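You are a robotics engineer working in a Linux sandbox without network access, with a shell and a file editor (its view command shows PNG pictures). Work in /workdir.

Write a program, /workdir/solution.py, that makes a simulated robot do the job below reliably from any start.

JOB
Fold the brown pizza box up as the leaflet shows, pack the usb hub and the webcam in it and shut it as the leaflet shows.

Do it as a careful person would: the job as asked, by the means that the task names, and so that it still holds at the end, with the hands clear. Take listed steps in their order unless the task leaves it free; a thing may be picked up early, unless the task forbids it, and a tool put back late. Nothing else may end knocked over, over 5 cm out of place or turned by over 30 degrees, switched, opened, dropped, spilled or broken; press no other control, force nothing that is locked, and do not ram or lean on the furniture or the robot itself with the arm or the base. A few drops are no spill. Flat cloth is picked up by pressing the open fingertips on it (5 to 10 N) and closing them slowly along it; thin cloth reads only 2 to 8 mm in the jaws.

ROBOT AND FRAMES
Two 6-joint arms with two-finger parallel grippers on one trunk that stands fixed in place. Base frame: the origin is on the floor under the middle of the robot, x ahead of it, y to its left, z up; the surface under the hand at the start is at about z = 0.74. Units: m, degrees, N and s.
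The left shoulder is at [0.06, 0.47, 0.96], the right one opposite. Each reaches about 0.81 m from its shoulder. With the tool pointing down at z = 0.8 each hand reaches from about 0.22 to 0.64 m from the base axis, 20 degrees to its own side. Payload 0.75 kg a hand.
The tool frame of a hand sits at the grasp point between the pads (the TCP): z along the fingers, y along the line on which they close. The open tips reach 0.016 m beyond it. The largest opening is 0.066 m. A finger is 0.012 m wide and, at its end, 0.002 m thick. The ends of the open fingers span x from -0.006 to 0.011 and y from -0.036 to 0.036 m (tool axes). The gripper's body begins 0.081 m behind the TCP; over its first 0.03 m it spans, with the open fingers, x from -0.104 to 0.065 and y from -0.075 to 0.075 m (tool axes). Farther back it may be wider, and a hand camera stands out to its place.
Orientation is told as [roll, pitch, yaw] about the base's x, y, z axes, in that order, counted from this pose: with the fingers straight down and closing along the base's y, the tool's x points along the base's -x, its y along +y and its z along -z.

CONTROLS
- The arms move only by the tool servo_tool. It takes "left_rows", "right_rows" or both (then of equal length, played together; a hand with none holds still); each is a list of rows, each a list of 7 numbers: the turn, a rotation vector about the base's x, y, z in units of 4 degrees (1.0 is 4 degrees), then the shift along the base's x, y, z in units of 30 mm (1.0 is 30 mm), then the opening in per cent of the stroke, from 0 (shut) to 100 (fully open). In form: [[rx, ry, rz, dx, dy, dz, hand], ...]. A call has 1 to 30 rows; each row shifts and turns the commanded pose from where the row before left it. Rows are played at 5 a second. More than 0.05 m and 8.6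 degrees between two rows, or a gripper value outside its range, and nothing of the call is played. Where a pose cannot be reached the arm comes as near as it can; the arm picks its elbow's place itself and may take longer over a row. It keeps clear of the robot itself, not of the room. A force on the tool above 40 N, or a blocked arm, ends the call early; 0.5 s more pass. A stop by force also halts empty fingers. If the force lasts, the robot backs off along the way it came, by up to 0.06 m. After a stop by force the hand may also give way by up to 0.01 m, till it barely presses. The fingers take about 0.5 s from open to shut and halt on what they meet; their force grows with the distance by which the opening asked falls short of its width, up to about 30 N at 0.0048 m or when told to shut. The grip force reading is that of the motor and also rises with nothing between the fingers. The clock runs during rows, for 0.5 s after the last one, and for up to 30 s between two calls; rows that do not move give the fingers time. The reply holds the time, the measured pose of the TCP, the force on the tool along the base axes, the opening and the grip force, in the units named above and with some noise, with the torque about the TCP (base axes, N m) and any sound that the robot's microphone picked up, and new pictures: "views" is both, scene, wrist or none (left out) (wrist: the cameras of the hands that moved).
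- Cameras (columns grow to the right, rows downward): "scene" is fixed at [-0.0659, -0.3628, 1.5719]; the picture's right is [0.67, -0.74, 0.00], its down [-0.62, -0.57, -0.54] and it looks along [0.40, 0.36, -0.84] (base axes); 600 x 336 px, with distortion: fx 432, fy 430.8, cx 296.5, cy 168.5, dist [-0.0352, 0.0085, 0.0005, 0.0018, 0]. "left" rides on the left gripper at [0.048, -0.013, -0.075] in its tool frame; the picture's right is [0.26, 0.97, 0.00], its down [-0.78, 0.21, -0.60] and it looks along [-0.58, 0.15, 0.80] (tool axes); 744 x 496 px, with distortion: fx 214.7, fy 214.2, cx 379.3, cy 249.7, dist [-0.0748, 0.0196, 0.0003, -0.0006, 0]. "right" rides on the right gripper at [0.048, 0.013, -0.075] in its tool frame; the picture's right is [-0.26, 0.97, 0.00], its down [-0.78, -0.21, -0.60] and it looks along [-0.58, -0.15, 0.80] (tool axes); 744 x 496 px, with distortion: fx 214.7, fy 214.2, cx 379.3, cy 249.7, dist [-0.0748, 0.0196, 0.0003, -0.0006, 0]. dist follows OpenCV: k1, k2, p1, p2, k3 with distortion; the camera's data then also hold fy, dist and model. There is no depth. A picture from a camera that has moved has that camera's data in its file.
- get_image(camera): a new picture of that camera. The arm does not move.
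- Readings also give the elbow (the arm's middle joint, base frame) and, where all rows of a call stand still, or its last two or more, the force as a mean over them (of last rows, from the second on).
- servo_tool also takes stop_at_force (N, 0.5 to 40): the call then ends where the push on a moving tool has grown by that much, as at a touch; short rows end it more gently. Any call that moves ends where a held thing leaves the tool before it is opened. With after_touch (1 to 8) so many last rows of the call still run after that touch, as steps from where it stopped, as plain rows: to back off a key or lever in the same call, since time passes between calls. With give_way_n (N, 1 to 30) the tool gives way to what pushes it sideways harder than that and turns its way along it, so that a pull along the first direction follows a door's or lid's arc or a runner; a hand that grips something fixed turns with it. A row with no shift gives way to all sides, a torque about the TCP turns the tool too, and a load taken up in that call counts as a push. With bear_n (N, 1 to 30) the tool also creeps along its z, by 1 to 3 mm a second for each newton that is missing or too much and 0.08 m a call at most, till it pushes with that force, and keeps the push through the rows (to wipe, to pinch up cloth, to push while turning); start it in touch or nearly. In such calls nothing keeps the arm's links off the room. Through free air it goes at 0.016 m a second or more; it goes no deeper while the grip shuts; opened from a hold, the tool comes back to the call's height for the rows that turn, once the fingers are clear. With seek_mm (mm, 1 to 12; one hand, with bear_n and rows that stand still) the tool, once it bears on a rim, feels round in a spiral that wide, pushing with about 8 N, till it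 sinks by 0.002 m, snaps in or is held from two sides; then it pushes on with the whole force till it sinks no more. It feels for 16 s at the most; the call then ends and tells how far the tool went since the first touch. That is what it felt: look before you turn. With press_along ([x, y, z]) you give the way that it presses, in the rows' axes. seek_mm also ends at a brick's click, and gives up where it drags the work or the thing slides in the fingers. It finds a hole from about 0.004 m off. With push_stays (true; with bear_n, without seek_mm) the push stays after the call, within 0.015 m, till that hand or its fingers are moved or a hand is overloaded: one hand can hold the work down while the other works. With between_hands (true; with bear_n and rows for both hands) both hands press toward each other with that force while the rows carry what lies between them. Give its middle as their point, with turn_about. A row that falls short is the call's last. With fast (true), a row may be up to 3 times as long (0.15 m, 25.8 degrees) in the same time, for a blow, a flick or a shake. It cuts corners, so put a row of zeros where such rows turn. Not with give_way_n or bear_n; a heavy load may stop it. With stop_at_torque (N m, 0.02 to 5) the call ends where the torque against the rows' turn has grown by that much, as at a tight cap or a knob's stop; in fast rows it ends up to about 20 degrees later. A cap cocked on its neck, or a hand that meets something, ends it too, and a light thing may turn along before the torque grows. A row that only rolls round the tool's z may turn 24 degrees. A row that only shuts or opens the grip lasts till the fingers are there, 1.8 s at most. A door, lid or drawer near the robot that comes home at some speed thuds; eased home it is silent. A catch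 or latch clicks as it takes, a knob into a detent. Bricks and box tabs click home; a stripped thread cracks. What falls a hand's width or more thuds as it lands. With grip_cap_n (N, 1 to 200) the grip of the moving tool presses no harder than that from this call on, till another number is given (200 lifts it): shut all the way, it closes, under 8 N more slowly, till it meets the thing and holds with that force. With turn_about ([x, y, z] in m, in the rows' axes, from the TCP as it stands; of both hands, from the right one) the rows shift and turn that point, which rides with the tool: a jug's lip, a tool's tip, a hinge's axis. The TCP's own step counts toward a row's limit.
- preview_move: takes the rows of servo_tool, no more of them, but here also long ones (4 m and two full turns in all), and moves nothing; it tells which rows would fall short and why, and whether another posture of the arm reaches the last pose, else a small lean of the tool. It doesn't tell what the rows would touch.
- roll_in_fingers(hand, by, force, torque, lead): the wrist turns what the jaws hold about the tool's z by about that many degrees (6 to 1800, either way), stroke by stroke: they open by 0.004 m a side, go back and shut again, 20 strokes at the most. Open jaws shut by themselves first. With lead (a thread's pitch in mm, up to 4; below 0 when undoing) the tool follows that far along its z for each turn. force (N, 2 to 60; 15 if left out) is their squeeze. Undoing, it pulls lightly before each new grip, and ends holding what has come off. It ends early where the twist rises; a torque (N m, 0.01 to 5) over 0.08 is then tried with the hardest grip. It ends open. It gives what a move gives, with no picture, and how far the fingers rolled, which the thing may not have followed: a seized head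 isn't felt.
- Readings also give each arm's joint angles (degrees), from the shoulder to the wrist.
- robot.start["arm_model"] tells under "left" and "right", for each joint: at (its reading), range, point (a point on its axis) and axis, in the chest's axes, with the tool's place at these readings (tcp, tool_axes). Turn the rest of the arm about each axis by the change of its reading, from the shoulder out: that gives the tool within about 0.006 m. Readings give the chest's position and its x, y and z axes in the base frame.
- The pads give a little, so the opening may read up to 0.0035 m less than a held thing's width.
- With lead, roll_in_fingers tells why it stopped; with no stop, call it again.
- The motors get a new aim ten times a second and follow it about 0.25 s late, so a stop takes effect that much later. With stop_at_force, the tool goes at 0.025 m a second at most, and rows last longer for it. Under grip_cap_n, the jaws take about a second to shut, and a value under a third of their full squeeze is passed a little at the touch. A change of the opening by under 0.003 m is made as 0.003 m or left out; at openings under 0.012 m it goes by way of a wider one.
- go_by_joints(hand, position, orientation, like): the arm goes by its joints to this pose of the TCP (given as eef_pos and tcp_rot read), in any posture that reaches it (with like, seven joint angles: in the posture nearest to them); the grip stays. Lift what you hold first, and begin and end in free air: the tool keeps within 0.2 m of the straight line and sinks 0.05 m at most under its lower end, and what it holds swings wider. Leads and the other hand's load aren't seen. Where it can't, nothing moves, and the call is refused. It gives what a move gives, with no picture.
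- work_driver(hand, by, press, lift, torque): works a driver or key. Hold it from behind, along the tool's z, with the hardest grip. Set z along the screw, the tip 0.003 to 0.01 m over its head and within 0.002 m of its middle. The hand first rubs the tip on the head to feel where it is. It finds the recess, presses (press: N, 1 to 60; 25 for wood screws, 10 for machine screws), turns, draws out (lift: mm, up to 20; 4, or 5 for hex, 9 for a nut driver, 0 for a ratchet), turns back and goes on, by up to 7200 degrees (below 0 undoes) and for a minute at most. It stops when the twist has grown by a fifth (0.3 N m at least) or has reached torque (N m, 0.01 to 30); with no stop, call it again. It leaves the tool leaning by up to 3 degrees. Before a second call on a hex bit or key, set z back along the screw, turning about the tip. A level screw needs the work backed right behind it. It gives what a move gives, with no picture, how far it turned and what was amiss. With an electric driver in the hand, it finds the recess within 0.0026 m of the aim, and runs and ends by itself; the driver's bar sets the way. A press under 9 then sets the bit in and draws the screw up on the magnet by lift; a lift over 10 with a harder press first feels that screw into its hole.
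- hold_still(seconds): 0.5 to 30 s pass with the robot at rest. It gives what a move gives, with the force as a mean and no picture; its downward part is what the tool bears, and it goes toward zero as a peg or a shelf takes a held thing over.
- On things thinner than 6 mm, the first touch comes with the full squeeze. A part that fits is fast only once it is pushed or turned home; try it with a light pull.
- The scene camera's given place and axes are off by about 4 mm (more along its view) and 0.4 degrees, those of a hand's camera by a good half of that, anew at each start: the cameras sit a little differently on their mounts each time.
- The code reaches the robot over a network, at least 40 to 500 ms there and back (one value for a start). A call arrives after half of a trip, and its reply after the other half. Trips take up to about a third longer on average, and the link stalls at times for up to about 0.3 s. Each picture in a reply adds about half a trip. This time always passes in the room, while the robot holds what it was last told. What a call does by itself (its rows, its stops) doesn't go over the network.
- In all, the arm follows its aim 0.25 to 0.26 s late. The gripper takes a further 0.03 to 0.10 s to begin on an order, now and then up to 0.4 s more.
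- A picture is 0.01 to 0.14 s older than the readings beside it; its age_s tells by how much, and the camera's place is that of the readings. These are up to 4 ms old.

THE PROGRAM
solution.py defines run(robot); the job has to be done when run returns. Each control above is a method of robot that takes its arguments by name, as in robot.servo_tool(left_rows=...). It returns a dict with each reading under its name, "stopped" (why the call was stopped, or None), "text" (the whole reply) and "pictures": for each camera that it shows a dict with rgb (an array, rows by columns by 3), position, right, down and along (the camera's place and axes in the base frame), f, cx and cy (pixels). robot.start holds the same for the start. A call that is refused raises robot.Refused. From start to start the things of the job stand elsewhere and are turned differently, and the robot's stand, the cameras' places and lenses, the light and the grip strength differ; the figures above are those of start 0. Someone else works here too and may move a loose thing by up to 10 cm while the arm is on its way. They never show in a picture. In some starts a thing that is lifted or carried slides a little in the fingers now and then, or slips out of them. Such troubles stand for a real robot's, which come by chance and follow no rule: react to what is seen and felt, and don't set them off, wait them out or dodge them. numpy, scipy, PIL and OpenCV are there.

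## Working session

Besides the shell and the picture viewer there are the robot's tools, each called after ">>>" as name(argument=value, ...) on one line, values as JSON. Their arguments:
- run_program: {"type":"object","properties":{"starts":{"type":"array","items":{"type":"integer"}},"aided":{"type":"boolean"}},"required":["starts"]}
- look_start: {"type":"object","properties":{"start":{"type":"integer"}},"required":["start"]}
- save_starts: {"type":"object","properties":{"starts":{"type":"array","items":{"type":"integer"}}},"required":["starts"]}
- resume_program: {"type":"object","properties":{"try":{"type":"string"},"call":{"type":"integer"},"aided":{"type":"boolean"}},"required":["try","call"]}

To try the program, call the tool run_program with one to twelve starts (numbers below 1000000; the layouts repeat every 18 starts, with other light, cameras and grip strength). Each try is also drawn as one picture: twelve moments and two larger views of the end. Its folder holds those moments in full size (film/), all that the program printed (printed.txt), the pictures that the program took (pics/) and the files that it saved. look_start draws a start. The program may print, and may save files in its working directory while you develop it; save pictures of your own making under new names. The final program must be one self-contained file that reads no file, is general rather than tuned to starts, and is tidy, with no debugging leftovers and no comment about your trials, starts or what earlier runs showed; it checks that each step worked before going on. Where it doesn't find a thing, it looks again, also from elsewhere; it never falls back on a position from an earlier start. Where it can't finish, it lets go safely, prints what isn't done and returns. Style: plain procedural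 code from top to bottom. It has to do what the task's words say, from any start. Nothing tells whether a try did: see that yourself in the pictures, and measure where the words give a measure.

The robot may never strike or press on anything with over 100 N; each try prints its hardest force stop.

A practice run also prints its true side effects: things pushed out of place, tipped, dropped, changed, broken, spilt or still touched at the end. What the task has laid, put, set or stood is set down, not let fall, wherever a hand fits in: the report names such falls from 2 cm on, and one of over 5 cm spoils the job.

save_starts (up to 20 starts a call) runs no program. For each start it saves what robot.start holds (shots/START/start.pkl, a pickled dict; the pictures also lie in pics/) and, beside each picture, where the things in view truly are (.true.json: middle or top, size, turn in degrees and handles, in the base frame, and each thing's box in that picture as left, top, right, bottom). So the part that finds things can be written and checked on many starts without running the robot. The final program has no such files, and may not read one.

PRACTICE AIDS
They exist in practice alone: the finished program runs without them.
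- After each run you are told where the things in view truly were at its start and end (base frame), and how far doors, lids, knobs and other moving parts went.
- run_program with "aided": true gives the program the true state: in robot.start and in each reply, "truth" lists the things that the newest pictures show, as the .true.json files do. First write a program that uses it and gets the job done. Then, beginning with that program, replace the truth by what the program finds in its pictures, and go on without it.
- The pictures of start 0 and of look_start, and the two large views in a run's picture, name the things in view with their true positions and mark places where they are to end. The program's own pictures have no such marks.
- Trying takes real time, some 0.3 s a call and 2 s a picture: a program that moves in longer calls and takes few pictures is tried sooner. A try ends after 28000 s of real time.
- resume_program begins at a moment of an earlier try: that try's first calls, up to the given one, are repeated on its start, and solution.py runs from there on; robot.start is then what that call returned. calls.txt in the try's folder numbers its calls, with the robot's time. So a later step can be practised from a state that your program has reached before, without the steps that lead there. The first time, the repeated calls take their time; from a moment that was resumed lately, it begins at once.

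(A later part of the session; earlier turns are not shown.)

```bash
cd /workdir/dev2; sed -n 260,620p job.py
```

```text
        if fold(side) < 82:
            place_blank(SPOTS[side])
            if rig.holds['left']:
                withdraw('left', 0.12)
            hold_down('right', -15 * way, -63, -41)
            slide('right', SPOTS[side], (3 * way, 0, -6))
            stand_up(side)
            withdraw('right', 0.06)


# ---------------------------------------------------------------- the ears

EAR_LEAN = {-1: -28, 1: 12}


def ear_signs(ear):
    return (1 if '+' in ear else -1), (1 if 'bear' in ear else -1)


def ear_station(ear, angle):
    """The outer fingertip low down on its arc round an ear's crease; toward the end the jaws shut and the hand leans inward."""
    (s, e), (c, n), (along, across) = ear_signs(ear), heading(87), heading(angle)
    up, inward, onward = np.array([s * c, 0, n]), np.array([-s * n, 0, c]), np.array([0, e, 0])
    behind = across * onward - along * inward
    tip = (s * 81.5, e * 78.1, 1.5) + 14 * up + 44 * (along * onward + across * inward) + (2 + 5 * across) * behind
    gap, lean = np.interp(angle, (0, 80, 102, 130), (STROKE, 28, 28, 0)), np.interp(angle, (110, 160), (0, 24))
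    return pose(*tip, (-s * lean, EAR_LEAN[e]), (0, 1), (s, 0), gap)


def ear_start(ear):
    """The station behind an ear; the outer finger comes down well clear of an ear that stands open."""
    station, out = ear_station(ear, min(fold(ear), 60) - 18), box_way(ear_signs(ear)[0], 0)
    R, p = (frame[NAMES.index(ear)] for frame in frames_now())
    corners = p + np.array(PANELS[ear][3]) @ R[:, :2].T / 1000
    lack = np.max((corners - station['tip']) @ out) - station['grip'] / 2000 + 0.013
    return dict(station, shift=np.clip(lack, 0, 0.012) * (fold(ear) < 10) * out)


def tuck_ear(hand, ear):
    """Pushes an ear round its crease, and then sets its side wall upright again. A back ear must be square to let the back wall rise."""
    (s, e), side = ear_signs(ear), 'side' + ear[-1]
    for attempt in range(5):
        if fold(ear) > (76 if e < 0 else 88.5 - 2 * attempt):
            return
        aim_at(hand, lambda: ear_start(ear), STROKE, 0.06)
        look(hand, **{ear: fold(ear)})
        go(hand, [ear_start(ear)] + [ear_station(ear, a) for a in [*np.arange(min(fold(ear), 60) - 7, 162, 11), 162]] + [dict(rows=2)])
        lag = np.clip(aimed_tip(hand)[0] - tip_now(hand)[0], -0.008, 0.008) * (1, 1, 0)
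        go(hand, [dict(shift=lag, rows=2), dict(rows=4 + 3 * e + 6 * attempt)])
        home = [ear_station(ear, angle) for angle in range(147, 55, -15)] + [dict(back=0.06)]
        nudge = [pose(s * x, e * 50, z, (0, EAR_LEAN[e]), (0, 1), (s, 0), 50) for x, z in ((100, 65), (100, 36), (79, 36), (94, 36), (94, 70))]
        go_free(hand, home + nudge, 0.08, see=True)
        look(hand, **{side: 87, ear: 85})
    raise Trouble('an ear does not stay folded')


def tuck_front_ears():
    hold_down('left', -15, 55, 42)
    slide('left', SPOTS['front'])
    tuck_ear('right', 'fear+')
    tuck_ear('right', 'fear-')


def tuck_back_ears():
    hold_tray('front', 28, 18)
    tuck_ear('left', 'bear+')
    tuck_ear('left', 'bear-')


# ---------------------------------------------------------------- the front wall


def curl():
    return fold('top') + fold('inner')


def on_inner_wall(front, curled, radius):
    """A point (Y, Z) on the outer face of the inner wall, with the front wall and its roll folded by these angles."""
    wall, top, inner = (heading(180 - angle) for angle in (front, front + curled / 2, front + curled))
    return (-81.5, 1.5) + 51.1 * wall + 6.7 * top + radius * inner + 1.5 * heading(270 - front - curled)


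def front_station(point, lean, gap, finger, **more):
    """The right hand with its near (-1) or far (+1) fingertip at a point (Y, Z) before the front wall."""
    return pose(-4, *point, (0, -lean), (1, 0), (0, finger), gap, **more)


def raise_front():
    """Slips the near fingertip under the inner wall, and lifts it and the front wall on the ramp of its pad."""
    ramp, edge = heading(125), on_inner_wall(fold('front'), curl(), 48.7)
    slack = min((edge[1] - 2.5) / ramp[1], 20)
    start = front_station(edge - slack * ramp - (10, 0), 30, 46, -1)
    settle('right', start, box_way(0, -0.006, 0.002))
    path = [front_station(on_inner_wall(f, curl() + 0.3 * f, 48.7) - slack * ramp + (2, 0), 30, 46, -1) for f in range(0, 81, 8)]
    go('right', [start] + path + [dict(rows=3)], 0.05)
    go_free('right', path[:4:-1] + [dict(shift=box_way(0, -0.025)), dict(back=0.03)], 0.08, see=True)
    look('right', front=40, top=4, inner=10)


def roll_station(curled):
    """The far fingertip on the inner wall, and from a curl of 60 degrees on the near one behind the front wall."""
    point, lean = on_inner_wall(89, curled, 42), np.interp(curled, (60, 100, 150), (35, 24, 0))
    gap = min(STROKE, (point[0] - np.interp(curled, (50, 85, 130), (-98, -88, -85))) / math.cos(math.radians(lean)))
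    return front_station(point, lean, gap, 1, force=(0, 0, -4 * max(0, heading(curled)[1])))


def seat_tabs():
    """Pinches the rolled wall, eases the grip and draws the inner layer down till the tabs click into their slots."""
    go('right', [front_station((-78, 11), 0, 0, 1, force=NO_FORCE, rows=3), dict(rows=3)], 0.04)
    for out, down in ((10, 10), (12, 14), (14, 17)):
        if opening('right') > 11 and not rig.clicked:
            go('right', [dict(force=5 * UP, grip=0, rows=3), dict(rows=3)])
        for force in (box_way(0, -out), box_way(0, -out, -down)):
            if not rig.clicked:
                go('right', [dict(force=force, grip=8.3, rows=3), dict(rows=2)])
    leave_wall()
    loosen(BOX, (0.005, 0.005, 1))
    if rig.clicked:
        doubt([slot('front'), slot('top'), slot('inner')], 1, (90, 81, 98))
        look('right')
    else:
        go_free('right', [dict(shift=box_way(0, -0.05, 0.02))], see=True)
        look(*ERRORS, front=90, top=82, inner=98)


def roll_front():
    """The far fingertip rolls the inner wall over and down while the near one backs the front wall."""
    front, curled = fold('front'), curl()
    if curled > 55:
        path = [front_station(on_inner_wall(f, 72, 42), 35, STROKE, 1) for f in np.linspace(min(front, 60) - 8, 89, 7)]
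        path += [roll_station(c) for c in (80, 90, 100)]
    else:
        path = [front_station(on_inner_wall(front, curled, 40) - (22, 0), 35, 0, 1)]
        path += [front_station(on_inner_wall(front + t * (88 - front), curled + t * (40 - curled), 40), 35, 0, 1) for t in np.arange(6) / 6]
        path += [roll_station(c) for c in range(40, 101, 10)]
    approach('right', path[0], path[0]['grip'], back=0.04)
    go('right', path, 0.05)
    go('right', [roll_station(c) for c in range(110, 131, 10)], 0.05)
    go('right', [roll_station(c) for c in range(140, 161, 10)], 0.05)


def fold_front():
    for attempt in range(9):
        rolled = fold('front') > 82 and curl() > 160
        if rolled and (rig.clicked or attempt > 4):
            withdraw('left', 0.1)
            return
        tuck_front_ears()
        if rolled:
            straddle_wall()
            seat_tabs()
        elif fold('front') > 15 or curl() > 55:
            roll_front()
            seat_tabs()
        else:
            if on_inner_wall(fold('front'), curl(), 48.7)[1] < 10:
                start_fold('right', 'inner', 7)
            raise_front()
    raise Trouble('the front wall does not lock')


# ---------------------------------------------------------------- the lid


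def lid_end(back, lid):
    """Where (Y, Z) the lid's far crease is."""
    return (81.5, 1.5) + 51.1 * heading(back) + 153.6 * heading(back + lid)


def look_at_lid(**expected):
    """Measures the back wall, the lid and the flap together, with every camera."""
    look(*ERRORS, **{'back': fold('back'), 'lid': fold('lid'), 'flap': fold('flap'), **expected})


def flap_edge(back, lid):
    tilt = back + lid + fold('flap')
    return lid_end(back, lid) + 42.3 * heading(tilt) + 1.5 * heading(tilt - 90)


def ramp_station(back, lid, slack, away=0):
    """The left hand's far fingertip under the flap, so many mm in from its edge."""
    point = flap_edge(back, lid) - slack * heading(max(55, back + lid + fold('flap')))
    return pose(0, *(point + (away - 2, 0)), (0, 30), (1, 0), (0, 1), 46)


def lift_lid():
    """Lifts flap, lid and back wall on the ramp of a finger's pad; till the finger fits well under the flap, only part of the way.

    The fingertip draws outward as it lifts, for an inward rub would bend the lid's crease instead of the back wall's."""
    back, lid = max(fold('back'), 0), max(fold('lid'), 0)
    slack = min((flap_edge(back, lid)[1] - 2.5) / heading(55)[1], 25)
    most, last = (min(92, 96 - lid), slack - 7) if slack > 16 else (40, slack + 6)
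    angles = np.r_[back + np.array([0, 1, 2, 4, 7, 10]), np.arange(most, back + 12, -5)[::-1]]
    path = [ramp_station(b, lid + min(b - back, 6 if slack > 16 else 9), np.interp(b, (back + 12, most), (slack, last))) for b in angles]
    start = ramp_station(back, lid, slack, 12)
    settle('left', start, box_way(0, 0.006, 0.002))
    go('left', [start] + path[:7], 0.05)
    go('left', path[7:] + [dict(rows=10 if slack > 16 else 3)], 0.1)
    home = [station for station, b in zip(path, angles) if b > 0.3 * most][::-2]
    go_free('left', home + [dict(shift=box_way(0, 0.03, -0.005)), dict(back=0.04)], see=True)
    look_at_lid(back=0.55 * most - 15, lid=max(lid, 4))


def raise_lid():
    hold_tray('lid', 28, 18)
    for _ in range(7):
        if fold('back') > 18:
            withdraw('right', 0.04)
            return
        if flap_edge(fold('back'), fold('lid'))[1] < 12:
            start_fold('left', 'flap', 8)
        lift_lid()
    raise Trouble('the lid does not rise')


def corner_station(back, lid, down=0, forward=0):
    """The left hand astride the lid's crease: one fingertip on the lid and, from about 65 degrees on, the other behind the back wall."""
    inward = heading(back + lid + 90)
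    front = lid_end(back, lid) - np.interp(back + lid, (94, 110), (20, 96)) * heading(max(back + lid, 60)) - 2.5 * inward
    span, lean = (83.5, 40) - front, np.interp(back + lid, (45, 110, 140), (55, 45, 38))
    lean = min(lean, math.degrees(math.atan2(-span[1], span[0]))) if lid > 45 else lean
    return pose(0, *front, (0, lean), (1, 0), (0, -1), min(STROKE, np.linalg.norm(span)), force=(0, *(down * inward - (forward, 0))))


def tip_lid(most):
    """Pushes the lid from behind till the back wall stands and the lid's crease is bent by this angle."""
    def start():
        return corner_station(fold('back') - 8, fold('lid'))
    aim_at('left', start, STROKE, 0.05, ('right', 'scene'))
    back, lid = fold('back'), fold('lid')
    rise = [corner_station(b, lid + 10 * (b - back) / (90 - back), 1) for b in np.arange(back, 90, 6)]
    go('left', [start()] + rise + [corner_station(90, a, 1.5) for a in np.arange(most, lid + 8, -4)[::-1]] + [dict(rows=2)], 0.05)
    doubt([slot('back'), slot('lid')], (1, 4), (90, most))


def let_lid_back(lid):
    go_free('left', [corner_station(90 - 52 * t, lid + (24 - lid) * t) for t in np.linspace(0.1, 1, 10)] + [dict(back=0.05)], 0.12, see=True)
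    look_at_lid(back=46, lid=32)


def stand_lid():
    """Bends the back wall and the lid till the lid stays about upright."""
    hold_tray('lid', 40, 14)
    for _ in range(3):
        if fold('back') + fold('lid') > 62:
            return
        tip_lid(58)
        wait(5)
        let_lid_back(58)
    raise Trouble('the lid does not stand')


def on_lid(point, **folds):
    """A place on the flat blank's lid, in mm, and the lid's axes, in the base frame."""
    R, p = (frame[NAMES.index('lid')] for frame in frames_now(**folds))
    return p + R @ point / 1000, R


def pinch_station(hinge, angle, **more):
    """The jaws across a wing or the flap of the raised lid; as the flap folds, the lid leans back."""
    if hinge == 'flap':
        crease, R = on_lid((10, 286.2, 0), back=fold('back') - 0.1 * angle, lid=fold('lid') - 0.1 * angle)
        out, along, radius, tilt, mount = R[:, 1], -R[:, 0], 0.022, heading(65), -1
    else:
        side = 1 if '+' in hinge else -1
        crease, R = on_lid((77 * side, 252, 0))
        out, along, radius, tilt, mount = side * R[:, 0], R[:, 1], 0.034, heading(22), 1
    panel = heading(angle) @ (out, R[:, 2])
    return dict(tip=crease + radius * panel, axes=axes_of(-tilt @ (along, panel), mount * panel), **more)


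def rise_over_lid():
    """Moves the left hand along the lid till it is beyond its end, and then toward its middle."""
    end, R = on_lid((0, 350, 0))
    across, along, _ = (end - aimed_tip('left')[0]) @ R
    go_free('left', [dict(shift=max(0, along) * R[:, 1]), dict(shift=0.7 * across * R[:, 0])], 0.12, see=True)


def pinch_over(hinge, most, seconds):
    """Pinches a wing or the flap and turns it about its crease."""
    loosen([slot('back'), slot('lid')], 2)
    aim_at('left', lambda: pinch_station(hinge, fold(hinge)), 46, np.interp(fold('back') + fold('lid'), (76, 90), (0.06, 0.03)), ('right',))
    rest, end = fold(hinge), 0.62 * (most - 15)
    go_free('left', [pinch_station(hinge, rest, back=0.03)], 0.08)
    go('left', [pinch_station(hinge, rest), dict(grip=0, rows=1), dict(rows=1)])
    go('left', [pinch_station(hinge, a) for a in np.arange(most, rest + 3, -6)[::-1]] + [dict(rows=3)], 0.2)
    wait(seconds)
    home = [pinch_station(hinge, a) for a in np.linspace(most, end, 10)]
    go_free('left', home + [dict(grip=26, rows=2), dict(back=0.05, speed=0.08)], 0.2)
    if hinge == 'flap':
        go_free('left', [dict(shift=0.08 * UP)], 0.12, see=True)
    else:
        rise_over_lid()
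    look_at_lid(**{'back': fold('back') - 12 * (hinge == 'flap'), 'flap': fold('flap') * (fold('flap') > 30), hinge: end})


def fold_wings_and_flap():
    stand_lid()
    for wing, x in (('wing+', 70), ('wing-', -70)):
        for attempt in range(3):
            if fold(wing) < 82:
                if wing == 'wing-':
                    approach('left', dict(pinch_station(wing, 60), tip=on_lid((x, 335, 60))[0]), 46, back=0)
                pinch_over(wing, 158 + 2 * attempt, 15 + 7 * attempt)
        if fold(wing) < 78:
            raise Trouble('a wing does not stay folded')
    for _ in range(3):
        if fold('flap') > 45:
            return
        pinch_over('flap', 118, 0.5)
    raise Trouble('the flap does not stay folded')


def blade_station(lid, flap, push=0):
    """The right hand's shut fingertips on the outer face of the flap."""
    along, inward = heading(90 + lid + flap), heading(180 + lid + flap)
    return pose(0, *(lid_end(90, lid) + 23 * along - 2 * inward), (0, -48), (1, 0), grip=0, force=(0, *(push * inward)))


def tuck_flap():
    """The right hand bends the flap in and keeps it so while the left one lowers the lid. Tells whether it went in behind the front wall."""
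    withdraw('right', 0.06)
    approach('right', blade_station(fold('lid'), fold('flap')), 0, back=0.045, see=True)
    held = fold('lid')
    look('right', lid=held + 2, flap=fold('flap'))
    lid, flap, finger = fold('lid'), fold('flap'), tip_now('left')[0]
    go_free('right', [dict(blade_station(lid, flap), back=0.012)], 0.06)
    go('right', [blade_station(lid, flap)], 0.04)
    rows = np.linspace((flap, 0), (105, 4.5), 10)
    go_both([corner_station(90, held, 1.5, push) for _, push in rows] + [{}] * 2, [blade_station(lid, *row) for row in rows] + [{}] * 2)
    lead = lid - held + (tip_now('left')[0] - finger) @ box_way(0, *heading(180 + lid)) * 1000
    rows = np.linspace((lid, 105, 1.5), (80, 100, 4), 20)
    go_both([corner_station(90, angle - lead, down, 4.5) for angle, _, down in rows] + [{}] * 2,
            [blade_station(angle, bend, 4.5) for angle, bend, _ in rows] + [{}] * 2)
    go_both([corner_station(90, 82, 4, push) for push in (3.5, 2.5, 1.5, 0.5)],
            [dict(force=NO_FORCE, rows=2), dict(shift=box_way(0, -0.01, 0.002), rows=2), dict(shift=box_way(0, -0.03, 0.02), rows=3)], see=True)
    look('right', lid=88, flap=90)
    return fold('lid') > 78 and fold('flap') > 70


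def is_shut():
    return fold('back') + fold('lid') > 174 and min(fold('flap'), fold('wing+'), fold('wing-')) > 75


def shut_lid():
    for _ in range(4):
        if fold('flap') < 45:
            fold_wings_and_flap()
        hold_tray('lid', 40, 14)
        approach('left', dict(corner_station(fold('back') - 8, fold('lid')), shift=0.12 * UP), STROKE, back=0.06)
        tip_lid(51)
        if not tuck_flap():
            let_lid_back(70)
            continue
        go('left', [corner_station(90, a, 8) for a in range(83, 93, 2)] + [dict(rows=5)], 0.04)
        go_free('left', [dict(force=NO_FORCE, rows=2), dict(shift=(0, 0.004, 0.03), grip=STROKE), dict(shift=(0, 0.03, 0.08))], 0.04)
        park('right')
        wait(10)
        look(*ERRORS, back=88, lid=92)
        if is_shut():
            return
```

```bash
cd /workdir/dev2; cat move.py arm.py model.py
```

```text
# ---------------------------------------------------------------- moving the hands

FRICTION = np.radians([0.15, 0.72, 0.32, 0.18, 0.25, 0.18])
STIFFNESS = np.array([50.0, 230.0, 200.0, 40.0, 150.0, 30.0])
DRAG = 9.0
NO_FORCE = np.zeros(3)
PARK = {'left': ((0.30, 0.46, 0.97), (0.4, -1, 0)), 'right': ((0.32, -0.25, 0.95), (0.4, 1, 0))}


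def resync(hand):
    """Begins anew from where a hand is."""
    rig.aim[hand], rig.way[hand], rig.force[hand] = read_joints(hand), np.zeros(6), NO_FORCE


def tip_at(hand, q):
    """The point between the fingertips' ends and the tool's axes, as they truly are at these joint readings."""
    p, R, _ = true_tool(hand, q)
    return p + R @ TIP, R


def tip_now(hand):
    return tip_at(hand, read_joints(hand))


def aimed_tip(hand):
    return tip_at(hand, rig.aim[hand])


def fingertip(hand, side):
    """Where the fingertip on this side of a hand is."""
    tip, R = tip_now(hand)
    return tip + R[:, 1] * np.sign(R[:, 1] @ side) * opening(hand) / 2000


def joints_for(hand, tip, R, q):
    """Joint readings near q that truly put the fingertips at this pose, and how far (m) they miss it."""
    shoulder, e = rig.arms[hand].points[1], world.x[ERRORS[hand]]
    stand = from_rotvec(e[6:9])
    p = shoulder + stand.T @ (tip - R @ TIP - shoulder - e[9:12] - e[21:24])
    q, miss = inverse(hand, p, stand.T @ from_rotvec(-e[18:21]) @ R, q + e[:6])
    return q - e[:6], miss


def posture_for(hand, tip, R):
    """Joint readings for a pose with the elbow up and the wrist bent the usual way, or None."""
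    arm, wrist = rig.arms[hand], tip - 0.216 * R[:, 2]
    q = np.array([math.atan2(*(wrist - arm.points[1])[1::-1]) * arm.axes[0, 2], 0.4, 1.7, 0.0, 0.0, 0.0])
    for _ in range(8):
        _, _, J, points = forward(hand, q)
        levers = np.cross(J[3:, :3].T, points[4] - points[:3]).T
        q[:3] += np.clip(np.linalg.lstsq(levers, wrist - points[4], rcond=None)[0], -0.4, 0.4)
    _, straight, J, _ = forward(hand, q)
    sense = np.sign(straight.T @ J[3:, 3:])
    q[3:] = Rotation.from_matrix(straight.T @ R).as_euler('ZYZ') * (sense[2, 0], sense[1, 1], sense[2, 2])
    q, miss = joints_for(hand, tip, R, np.clip(q, *arm.limits.T))
    return q if miss < 0.001 and q[4] > math.radians(12) else None


def commands_along(hand, path):
    """Poses to command for a list of (joints, force on the work, opening); each joint is led by its friction and its load."""
    poses = []
    for q, force, grip in path:
        rig.way[hand] = np.clip(rig.way[hand] + (q - rig.aim[hand]) / np.radians(0.15), -1, 1)
        load = forward(hand, q)[2][:3].T @ force / STIFFNESS
        poses.append((*forward(hand, q + rig.way[hand] * FRICTION - rig.bias[hand] + load)[:2], grip))
        rig.aim[hand], rig.force[hand], rig.grip[hand] = q, force, grip
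    return poses


def row_to(hand, p, R, grip):
    """The row that takes the commanded pose toward this one, as far as one row may."""
    shift, swing = p - rig.command[hand][0], rotvec(R @ rig.command[hand][1].T)
    share = 1 / max(1, np.linalg.norm(shift) / 0.048, np.linalg.norm(swing) / 0.147)
    rig.command[hand] = rig.command[hand][0] + share * shift, from_rotvec(share * swing) @ rig.command[hand][1]
    return [float(v) for v in (*np.degrees(share * swing) / 4, *share * shift / 0.03, np.clip(100 * grip / STROKE, 0, 100))]


def play(paths, see=False, **options):
    """Plays a path for one hand or for both. It goes on where something has only left the jaws; any other stop is trouble.

    A stop sets both hands' commands to where they are, so a hand that stood by has to take up its push again."""
    total = max(len(path) for path in paths.values())
    poses = {hand: commands_along(hand, path + path[-1:] * (total - len(path))) for hand, path in paths.items()}
    done = 0
    while done < total:
        count, before = math.ceil((total - done) / math.ceil((total - done) / 30)), dict(rig.command)
        rows = {hand + '_rows': [row_to(hand, *target) for target in poses[hand][done:done + count]] for hand in paths}
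        try:
            rig.reply = rig.robot.servo_tool(**rows, views='wrist' if see and done + count == total else 'none', **options)
        except rig.robot.Refused as refusal:
            rig.command = before
            raise Trouble('a move was refused: %s' % refusal)
        rig.clicked = rig.clicked or 'click' in rig.reply['text']
        stop, short = rig.reply['stopped'], re.search(r'out of reach.*?row (\d+)', rig.reply['text'])
        if stop:
            rig.command = {hand: read_pose(hand) for hand in HANDS}
            if 'left the tool' not in stop:
                raise Trouble('a move was cut short: ' + stop)
            for hand in set(HANDS) - set(paths):
                go(hand, [dict(rows=2)])
            row = re.search(r'row (\d+)', stop)
            count = max(1, min(int(row[1]) - 1 if row else count, total - done - 1))
        elif short:
            rig.command.update({hand: poses[hand][done + int(short[1]) - 1][:2] for hand in paths})
            raise Trouble('a place is out of reach')
        done += count


def line(hand, stations, speed):
    """A path through stations, which are dicts with any of these keys.

    tip, axes: the pose; back, shift: an offset from it along the fingers or in the base frame; force: the push on the work;
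    grip: the opening in mm; rows, speed: how long the stretch takes at least; swing: straight in the joints, not in space."""
    q, force, grip = rig.aim[hand], rig.force[hand], rig.grip[hand]
    (tip, R), path = aimed_tip(hand), []
    for station in stations:
        to_R = station.get('axes', R)
        to_tip = np.array(station.get('tip', tip), float) - station.get('back', 0) * to_R[:, 2] + station.get('shift', 0)
        to_force, grip = np.array(station.get('force', force), float), station.get('grip', grip)
        swing, too_far = rotvec(to_R @ R.T), Trouble('the %s hand cannot reach %s' % (hand, np.round(to_tip, 3)))
        if station.get('swing'):
            goal = posture_for(hand, to_tip, to_R)
            if goal is None:
                raise too_far
            count = math.ceil(max(np.linalg.norm(to_tip - tip) / 0.03, np.linalg.norm(swing) / 0.11, np.abs(goal - q).max() / 0.13, 1))
            path += [(q + (goal - q) * k / count, to_force, grip) for k in range(1, count + 1)]
            q = goal
        else:
            length = max(np.linalg.norm(to_tip - tip), 0.2 * np.linalg.norm(swing))
            count = max(station.get('rows', 1), math.ceil(length / station.get('speed', speed) * 5))
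            for t in np.arange(1, count + 1) / count:
                q, miss = joints_for(hand, tip + t * (to_tip - tip), from_rotvec(t * swing) @ R, q)
                if miss > 0.002 or q[4] < math.radians(8):
                    raise too_far
                path.append((q, force + t * (to_force - force), grip))
        tip, R, force = to_tip, to_R, to_force
    return path


def go(hand, stations, speed=0.06, **options):
    """A move that ends in touch with the work."""
    play({hand: line(hand, stations, speed)}, **options)


def go_free(hand, stations, speed=0.1, **options):
    """A move that ends in free air; what the joints then lack of their aim is taken into the next commands."""
    go(hand, stations, speed, **options)
    rig.bias[hand] = rig.bias[hand] + read_joints(hand) - rig.aim[hand]
    rig.aim[hand], rig.holds[hand] = read_joints(hand), None


def go_both(left, right, **options):
    """Moves both hands together, a row for each station."""
    play({'left': line('left', left, 1), 'right': line('right', right, 1)}, **options)


def wait(seconds):
    rig.reply = rig.robot.hold_still(seconds=seconds)


def withdraw(hand, back=0.08):
    go_free(hand, [dict(force=NO_FORCE, rows=2), dict(back=0.015, speed=0.05), dict(back=back - 0.015)], 0.12)


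def approach(hand, station, grip, back=0.07, **options):
    """Swings a hand to a place on the line of this station's fingers, short of it."""
    if rig.holds[hand]:
        withdraw(hand)
    go_free(hand, [dict(station, swing=True, back=back, grip=grip, force=NO_FORCE)], **options)


def settle(hand, station, offset):
    """Brings a hand near a station, and then the rest of the way in the direction in which it is to go on."""
    approach(hand, dict(station, shift=2 * offset), station['grip'], back=0.03)
    go_free(hand, [dict(station, shift=2 * offset), dict(station, shift=offset)], 0.05)


def axes_of(pointing, mount):
    """Tool axes with the fingers along pointing; the hand's mount lies toward mount, and its camera looks that way."""
    z = np.asarray(pointing, float) / np.linalg.norm(pointing)
    y = np.cross(mount, z)
    y /= np.linalg.norm(y)
    return np.array([np.cross(y, z), y, z]).T


def hover(hand, tip, mount, **options):
    approach(hand, dict(tip=tip, axes=axes_of(-UP, mount)), STROKE, back=0, **options)


def park(hand):
    hover(hand, *PARK[hand])


def box_way(x, y, z=0):
    """A direction in the box's frame, in the base frame."""
    return yawed(world.x[2]) @ (x, y, z)


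def at(x, y, z):
    """A place in the box's frame, in the base frame."""
    return np.array([*world.x[:2], TABLE]) + box_way(x, y, z) / 1000


def pose(x, y, z, lean, mount, finger=None, gap=STROKE, **more):
    """A station in the box's frame, with degrees of lean toward X and Y, and the side of the hand's mount.

    With finger, the place is that of the fingertip on that side, at an opening of gap mm."""
    R = axes_of(-box_way(*np.tan(np.radians(lean)), 1), box_way(*mount))
    tip = at(x, y, z)
    if finger is not None:
        tip = tip - np.sign(R[:, 1] @ box_way(*finger)) * R[:, 1] * gap / 2000
        more.setdefault('grip', gap)
    if 'force' in more:
        more['force'] = box_way(*more['force'])
    return dict(tip=tip, axes=R, **more)


def aim_at(hand, station, grip, back, cameras=()):
    """Brings a hand before a station, given as a function of the estimate, till a look finds the box still there."""
    for _ in range(4):
        aimed = station()
        approach(hand, aimed, grip, back, see=True)
        look(hand, *cameras)
        if np.linalg.norm(station()['tip'] - aimed['tip']) < 0.015:
            return
    raise Trouble('the box does not stay in its place')


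def press_for(hand, force):
    """The downward push to command so that a hand which has just come down on something bears on it with this force."""
    return float(np.clip(0.75 * (force + DRAG - rig.reply[hand + '_contact_force'][2]), -8, 8) - rig.force[hand][2])


# ---------------------------------------------------------------- the arms and what is known

HANDS = ('left', 'right')
JOINTS = [0, 1, 3, 4, 5, 6]
TIP = np.array([0.004, 0.0, 0.016])
STROKE = 66.0
FINGER_PARTS = [block(-1, 9.5, -0.3, 1.5, 16.6) + block(-13, 16.5, 2, 15.5, -19),
                block(-13, 16.5, 2, 16, -19) + block(-19, 23, 3, 27, -24) + block(-28, 30, 3, 30, -52),
                block(-28, 30, 0, 30, -52) + block(-20, 20, -3, 26, -76)]
BODY_PARTS = [block(-20, 20, -74, 74, -98, -77), block(-42, 25, -25, 25, -225, -97),
              block(-120, -40, -24, 24, -138, -93), block(20, 66, -27, 27, -92, -68)]

# One estimate holds the box's x, y and yaw, its folds, and the errors of the arms and the scene camera.
# An arm's errors: joint zeros, turn and shift of its shoulder, of the camera on its mount, and a local rest.
BOX, FOLDS = slice(0, 3), slice(3, 17)
ERRORS = {'left': slice(17, 41), 'right': slice(41, 65), 'scene': slice(65, 71)}
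HAND_SPREAD = np.array([0.02, 0.03, 0.03, 0.04, 0.04, 0.04] + [0.012] * 3 + [0.006] * 3
                       + [0.004] * 3 + [0.002] * 3 + [0.003] * 3 + [0.0007] * 3)
SPREAD = np.r_[np.zeros(17), HAND_SPREAD, HAND_SPREAD, [0.007] * 3, [0.004] * 3]

world = SimpleNamespace(x=None, cov=None, white={}, items={})
rig = SimpleNamespace(robot=None, reply=None, arms={}, command={}, aim={}, way={}, bias={}, grip={}, force={}, holds={}, press={},
                      clicked=False)


def doubt(index, spread, value=None):
    """Forgets what is known of some entries of the estimate, but for a value and its spread."""
    index = np.arange(len(world.x))[index]
    world.cov[index, :] = 0
    world.cov[:, index] = 0
    world.cov[index, index] = np.square(spread)
    if value is not None:
        world.x[index] = value


def loosen(index, spread):
    index = np.arange(len(world.x))[index]
    world.cov[index, index] += np.square(spread)


def slot(hinge):
    return FOLDS.start + HINGES.index(hinge)


def fold(hinge):
    return world.x[slot(hinge)]


def frames_now(**folds):
    return panel_frames(world.x[BOX], dict(zip(HINGES, world.x[FOLDS]), **folds))


def read_chain(start, hand):
    """The joints of one arm in the base frame; joint angles are in radians."""
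    model, chest, axes = start['arm_model'][hand], np.array(start['chest position']), np.array(start['chest axes'], float)
    joint_axes = np.array(model['axis'])[JOINTS] @ axes
    return SimpleNamespace(zero=np.radians(model['at'])[JOINTS], limits=np.radians(model['range'])[JOINTS],
                           points=np.array(model['point'])[JOINTS] @ axes + chest,
                           axes=joint_axes / np.linalg.norm(joint_axes, axis=1)[:, None],
                           tcp=np.array(model['tcp']) @ axes + chest,
                           tool=Rotation.from_matrix((np.array(model['tool_axes']) @ axes).T).as_matrix())


def forward(hand, q):
    """The TCP, the tool's axes, the Jacobian and the joints' places."""
    arm = rig.arms[hand]
    R, p, axes, points = np.eye(3), np.zeros(3), [], []
    for axis, point, angle in zip(arm.axes, arm.points, q - arm.zero):
        axes.append(R @ axis)
        points.append(p + R @ point)
        R = R @ spin(axis, angle)
        p = points[-1] - R @ point
    tcp = p + R @ arm.tcp
    axes, points = np.array(axes), np.array(points)
    return tcp, R @ arm.tool, np.r_[np.cross(axes, tcp - points).T, axes.T], points


def inverse(hand, p, R, q):
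    """Joint angles near q for this pose, and how far (m) they miss it."""
    for _ in range(40):
        tcp, axes, J, _ = forward(hand, q)
        miss = np.r_[p - tcp, 0.2 * rotvec(R @ axes.T)]
        if np.linalg.norm(miss) < 5e-5:
            break
        J = J * np.array([1, 1, 1, 0.2, 0.2, 0.2])[:, None]
        step = np.linalg.solve(J.T @ J + 1e-5 * np.eye(6), J.T @ miss)
        q = np.clip(q + step * min(1, 0.4 / np.abs(step).max()), *rig.arms[hand].limits.T)
    return q, np.linalg.norm(miss)


def read_pose(hand):
    turn = Rotation.from_euler('xyz', rig.reply[hand + '_tcp_rot'], degrees=True).as_matrix()
    return np.array(rig.reply[hand + '_eef_pos'], float), turn @ np.diag([-1.0, 1.0, -1.0])


def read_joints(hand):
    return inverse(hand, *read_pose(hand), np.radians(rig.reply[hand + '_joint angles'])[JOINTS])[0]


def opening(hand):
    return rig.reply[hand + '_gripper_width'] * 1000


def true_tool(hand, q):
    """Where the TCP truly is at these joint readings, the tool's axes and the Jacobian."""
    shoulder, e = rig.arms[hand].points[1], world.x[ERRORS[hand]]
    p, R, J, _ = forward(hand, q + e[:6])
    stand = from_rotvec(e[6:9])
    return shoulder + stand @ (p - shoulder) + e[9:12] + e[21:24], from_rotvec(e[18:21]) @ stand @ R, J


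def hand_parts(gap):
    """A hand as convex parts, in m in its tool frame; the first six are its fingers."""
    fingers = [(np.array(part) + (0, gap / 2, 0)) * (1, side, 1) for part in FINGER_PARTS for side in (1, -1)]
    return [np.array(part) / 1000 for part in fingers + BODY_PARTS]
"""Folds a pizza box as its leaflet shows, packs a usb hub and a webcam in it, and shuts it.

The box's frame has its origin in the middle of the floor, X away from the robot and Y toward the lid.
Places on the box are in mm; folds are in degrees, 0 when flat. A crease springs back, so each is bent well beyond its goal.
"""
import itertools
import math
import re
from types import SimpleNamespace

import cv2
import numpy as np
from scipy.optimize import minimize
from scipy.spatial.transform import Rotation

TABLE = 0.74
CARD = 0.003
PLATFORM = (0.177, 0.835)  # x and z of the upper edge of the platform that the robot stands on
UP = np.array([0.0, 0.0, 1.0])


class Trouble(Exception):
    """A step could not be done."""


# ---------------------------------------------------------------- geometry


def rotvec(R):
    return Rotation.from_matrix(R).as_rotvec()


def spin(axis, radians):
    x, y, z = axis
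    K = np.array([[0, -z, y], [z, 0, -x], [-y, x, 0]])
    return np.eye(3) + math.sin(radians) * K + (1 - math.cos(radians)) * K @ K


def from_rotvec(v):
    size = np.linalg.norm(v)
    return spin(v / max(size, 1e-12), size)


def yawed(degrees):
    return spin(UP, math.radians(degrees))


def heading(degrees):
    return np.array([math.cos(math.radians(degrees)), math.sin(math.radians(degrees))])


def block(x0, x1, y0, y1, *heights):
    return list(itertools.product((x0, x1), (y0, y1), heights))


# ---------------------------------------------------------------- the box's model


def mirrored(half):
    return half + [(-x, y) for x, y in half[::-1]]


def make_panels():
    """Panel: parent, a point of its crease, the crease's axis and its outline, in mm on the flat blank."""
    panels = {'base': (None, (0, 0), (1, 0), mirrored([(81.5, -81.5), (81.5, 81.5)]))}
    panels['front'] = ('base', (0, -81.5), (-1, 0), mirrored([(82, -133.5), (82, -81.5)]))
    panels['top'] = ('front', (0, -132.6), (-1, 0), mirrored([(78.5, -139.3), (78.5, -133.5)]))
    panels['inner'] = ('top', (0, -139.3), (-1, 0),
                       mirrored([(27, -188), (28.5, -191), (60, -191), (61.5, -188), (75, -188), (78.5, -139.3)]))
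    panels['back'] = ('base', (0, 81.5), (1, 0), mirrored([(82, 81.5), (82, 133.5)]))
    panels['lid'] = ('back', (0, 132.6), (1, 0), mirrored([(77.3, 133.5), (77.3, 286.2)]))
    panels['flap'] = ('lid', (0, 286.2), (1, 0), mirrored([(72, 286.2), (60.5, 328.5)]))
    for tag, s in (('+', 1), ('-', -1)):
        def flip(points):
            return [(s * x, y) for x, y in points][::s]
        panels['side' + tag] = ('base', (81.5 * s, 0), (0, -s), flip([(81.5, -78.3), (132.5, -78.3), (132.5, 78.3), (81.5, 78.3)]))
        panels['fear' + tag] = ('side' + tag, (0, -78.1), (-1, 0),
                                flip([(84.7, -138.3), (120, -138.3), (130.5, -119), (130.5, -78.3), (84.7, -78.3)]))
        panels['bear' + tag] = ('side' + tag, (0, 78.1), (1, 0),
                                flip([(84.7, 78.3), (130.5, 78.3), (130.5, 117.5), (120.5, 136.5), (84.7, 136.5)]))
        panels['wing' + tag] = ('lid', (77 * s, 0), (0, -s),
                                flip([(77.3, 139.3), (80, 139.5), (94, 146), (107.5, 161), (120, 187), (120, 263.5), (77.3, 280)]))
    return panels


PANELS = make_panels()
NAMES = list(PANELS)
HINGES = NAMES[1:]
SLOTS = [[(x0, -77.6), (x0, -73), (x1, -73), (x1, -77.6)] for x0, x1 in ((26.3, 62.7), (-62.7, -26.3))]


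def flat_labels():
    """A map of the flat blank in half millimetres that holds each panel's index, else -1."""
    labels = np.full((1100, 600), -1, np.int32)
    shapes = [(i, PANELS[n][3]) for i, n in enumerate(NAMES)] + [(-1, s) for s in SLOTS]
    for i, outline in shapes:
        cv2.fillPoly(labels, [np.round((np.array(outline) + (150, 200)) * 2).astype(np.int32)], i)
    return labels


LABELS = flat_labels()


def label_at(x, y):
    return LABELS[np.clip(y * 2000 + 400.5, 0, 1099).astype(int), np.clip(x * 2000 + 300.5, 0, 599).astype(int)]


def edge_samples(step=5.0):
    """Points along all outlines: panel, place, direction, and the panel across the crease (or -1)."""
    rows = []
    shapes = [(i, PANELS[n][3]) for i, n in enumerate(NAMES)] + [(0, s if s[0][0] < s[2][0] else s[::-1]) for s in SLOTS]
    for i, outline in shapes:
        for a, b in zip(np.array(outline, float), np.roll(np.array(outline, float), -1, 0)):
            length = np.linalg.norm(b - a)
            if length < 8:
                continue
            n = max(1, int((length - 4) / step))
            for t in 2 + (np.arange(n) + 0.5) / n * (length - 4):
                rows.append([i, *(a + (b - a) * t / length) / 1000, *(b - a) / length])
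    rows = np.array(rows)
    panel, place, along = rows[:, 0].astype(int), rows[:, 1:3], rows[:, 3:5]
    across = label_at(*(place + 0.001 * np.c_[along[:, 1], -along[:, 0]]).T)
    joined = [k >= 0 and (PANELS[NAMES[k]][0] == NAMES[i] or PANELS[NAMES[i]][0] == NAMES[k]) for i, k in zip(panel, across)]
    return panel, place, along, np.where(joined, across, -1)


def descends(name, hinge):
    return name == hinge or (name != 'base' and descends(PANELS[name][0], hinge))


EDGE_PANEL, EDGE_PLACE, EDGE_ALONG, EDGE_ACROSS = edge_samples()
CARRIES = np.array([[descends(name, hinge) for hinge in HINGES] for name in NAMES])


def panel_frames(box, angles):
    """For each panel the turn and shift that take its flat mid-plane to its place in the base frame."""
    frames = {'base': (yawed(box[2]), np.array([box[0], box[1], TABLE + CARD / 2]))}
    for name in HINGES:
        parent, point, axis, _ = PANELS[name]
        R, p = frames[parent]
        bend = spin((*axis, 0), math.radians(angles[name]))
        point = np.array([*point, 0]) / 1000
        frames[name] = (R @ bend, p + R @ (point - bend @ point))
    return np.array([frames[n][0] for n in NAMES]), np.array([frames[n][1] for n in NAMES])


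def cast(frames, origin, rays):
    """The first panel that each ray meets, and after how many ray lengths."""
    Rs, ps = frames
    o = np.einsum('kji,kj->ik', Rs, origin - ps)[..., None]
    d = (Rs.transpose(2, 0, 1).reshape(-1, 3) @ rays.T).reshape(3, len(Rs), -1)
    t = -o[2] / (d[2] + 1e-12)
    t[(label_at(*(o[:2] + t * d[:2])) != np.arange(len(Rs))[:, None]) | (t <= 0)] = np.inf
    reach = t.min(0)
    return np.where(reach < np.inf, t.argmin(0), -1), reach
```

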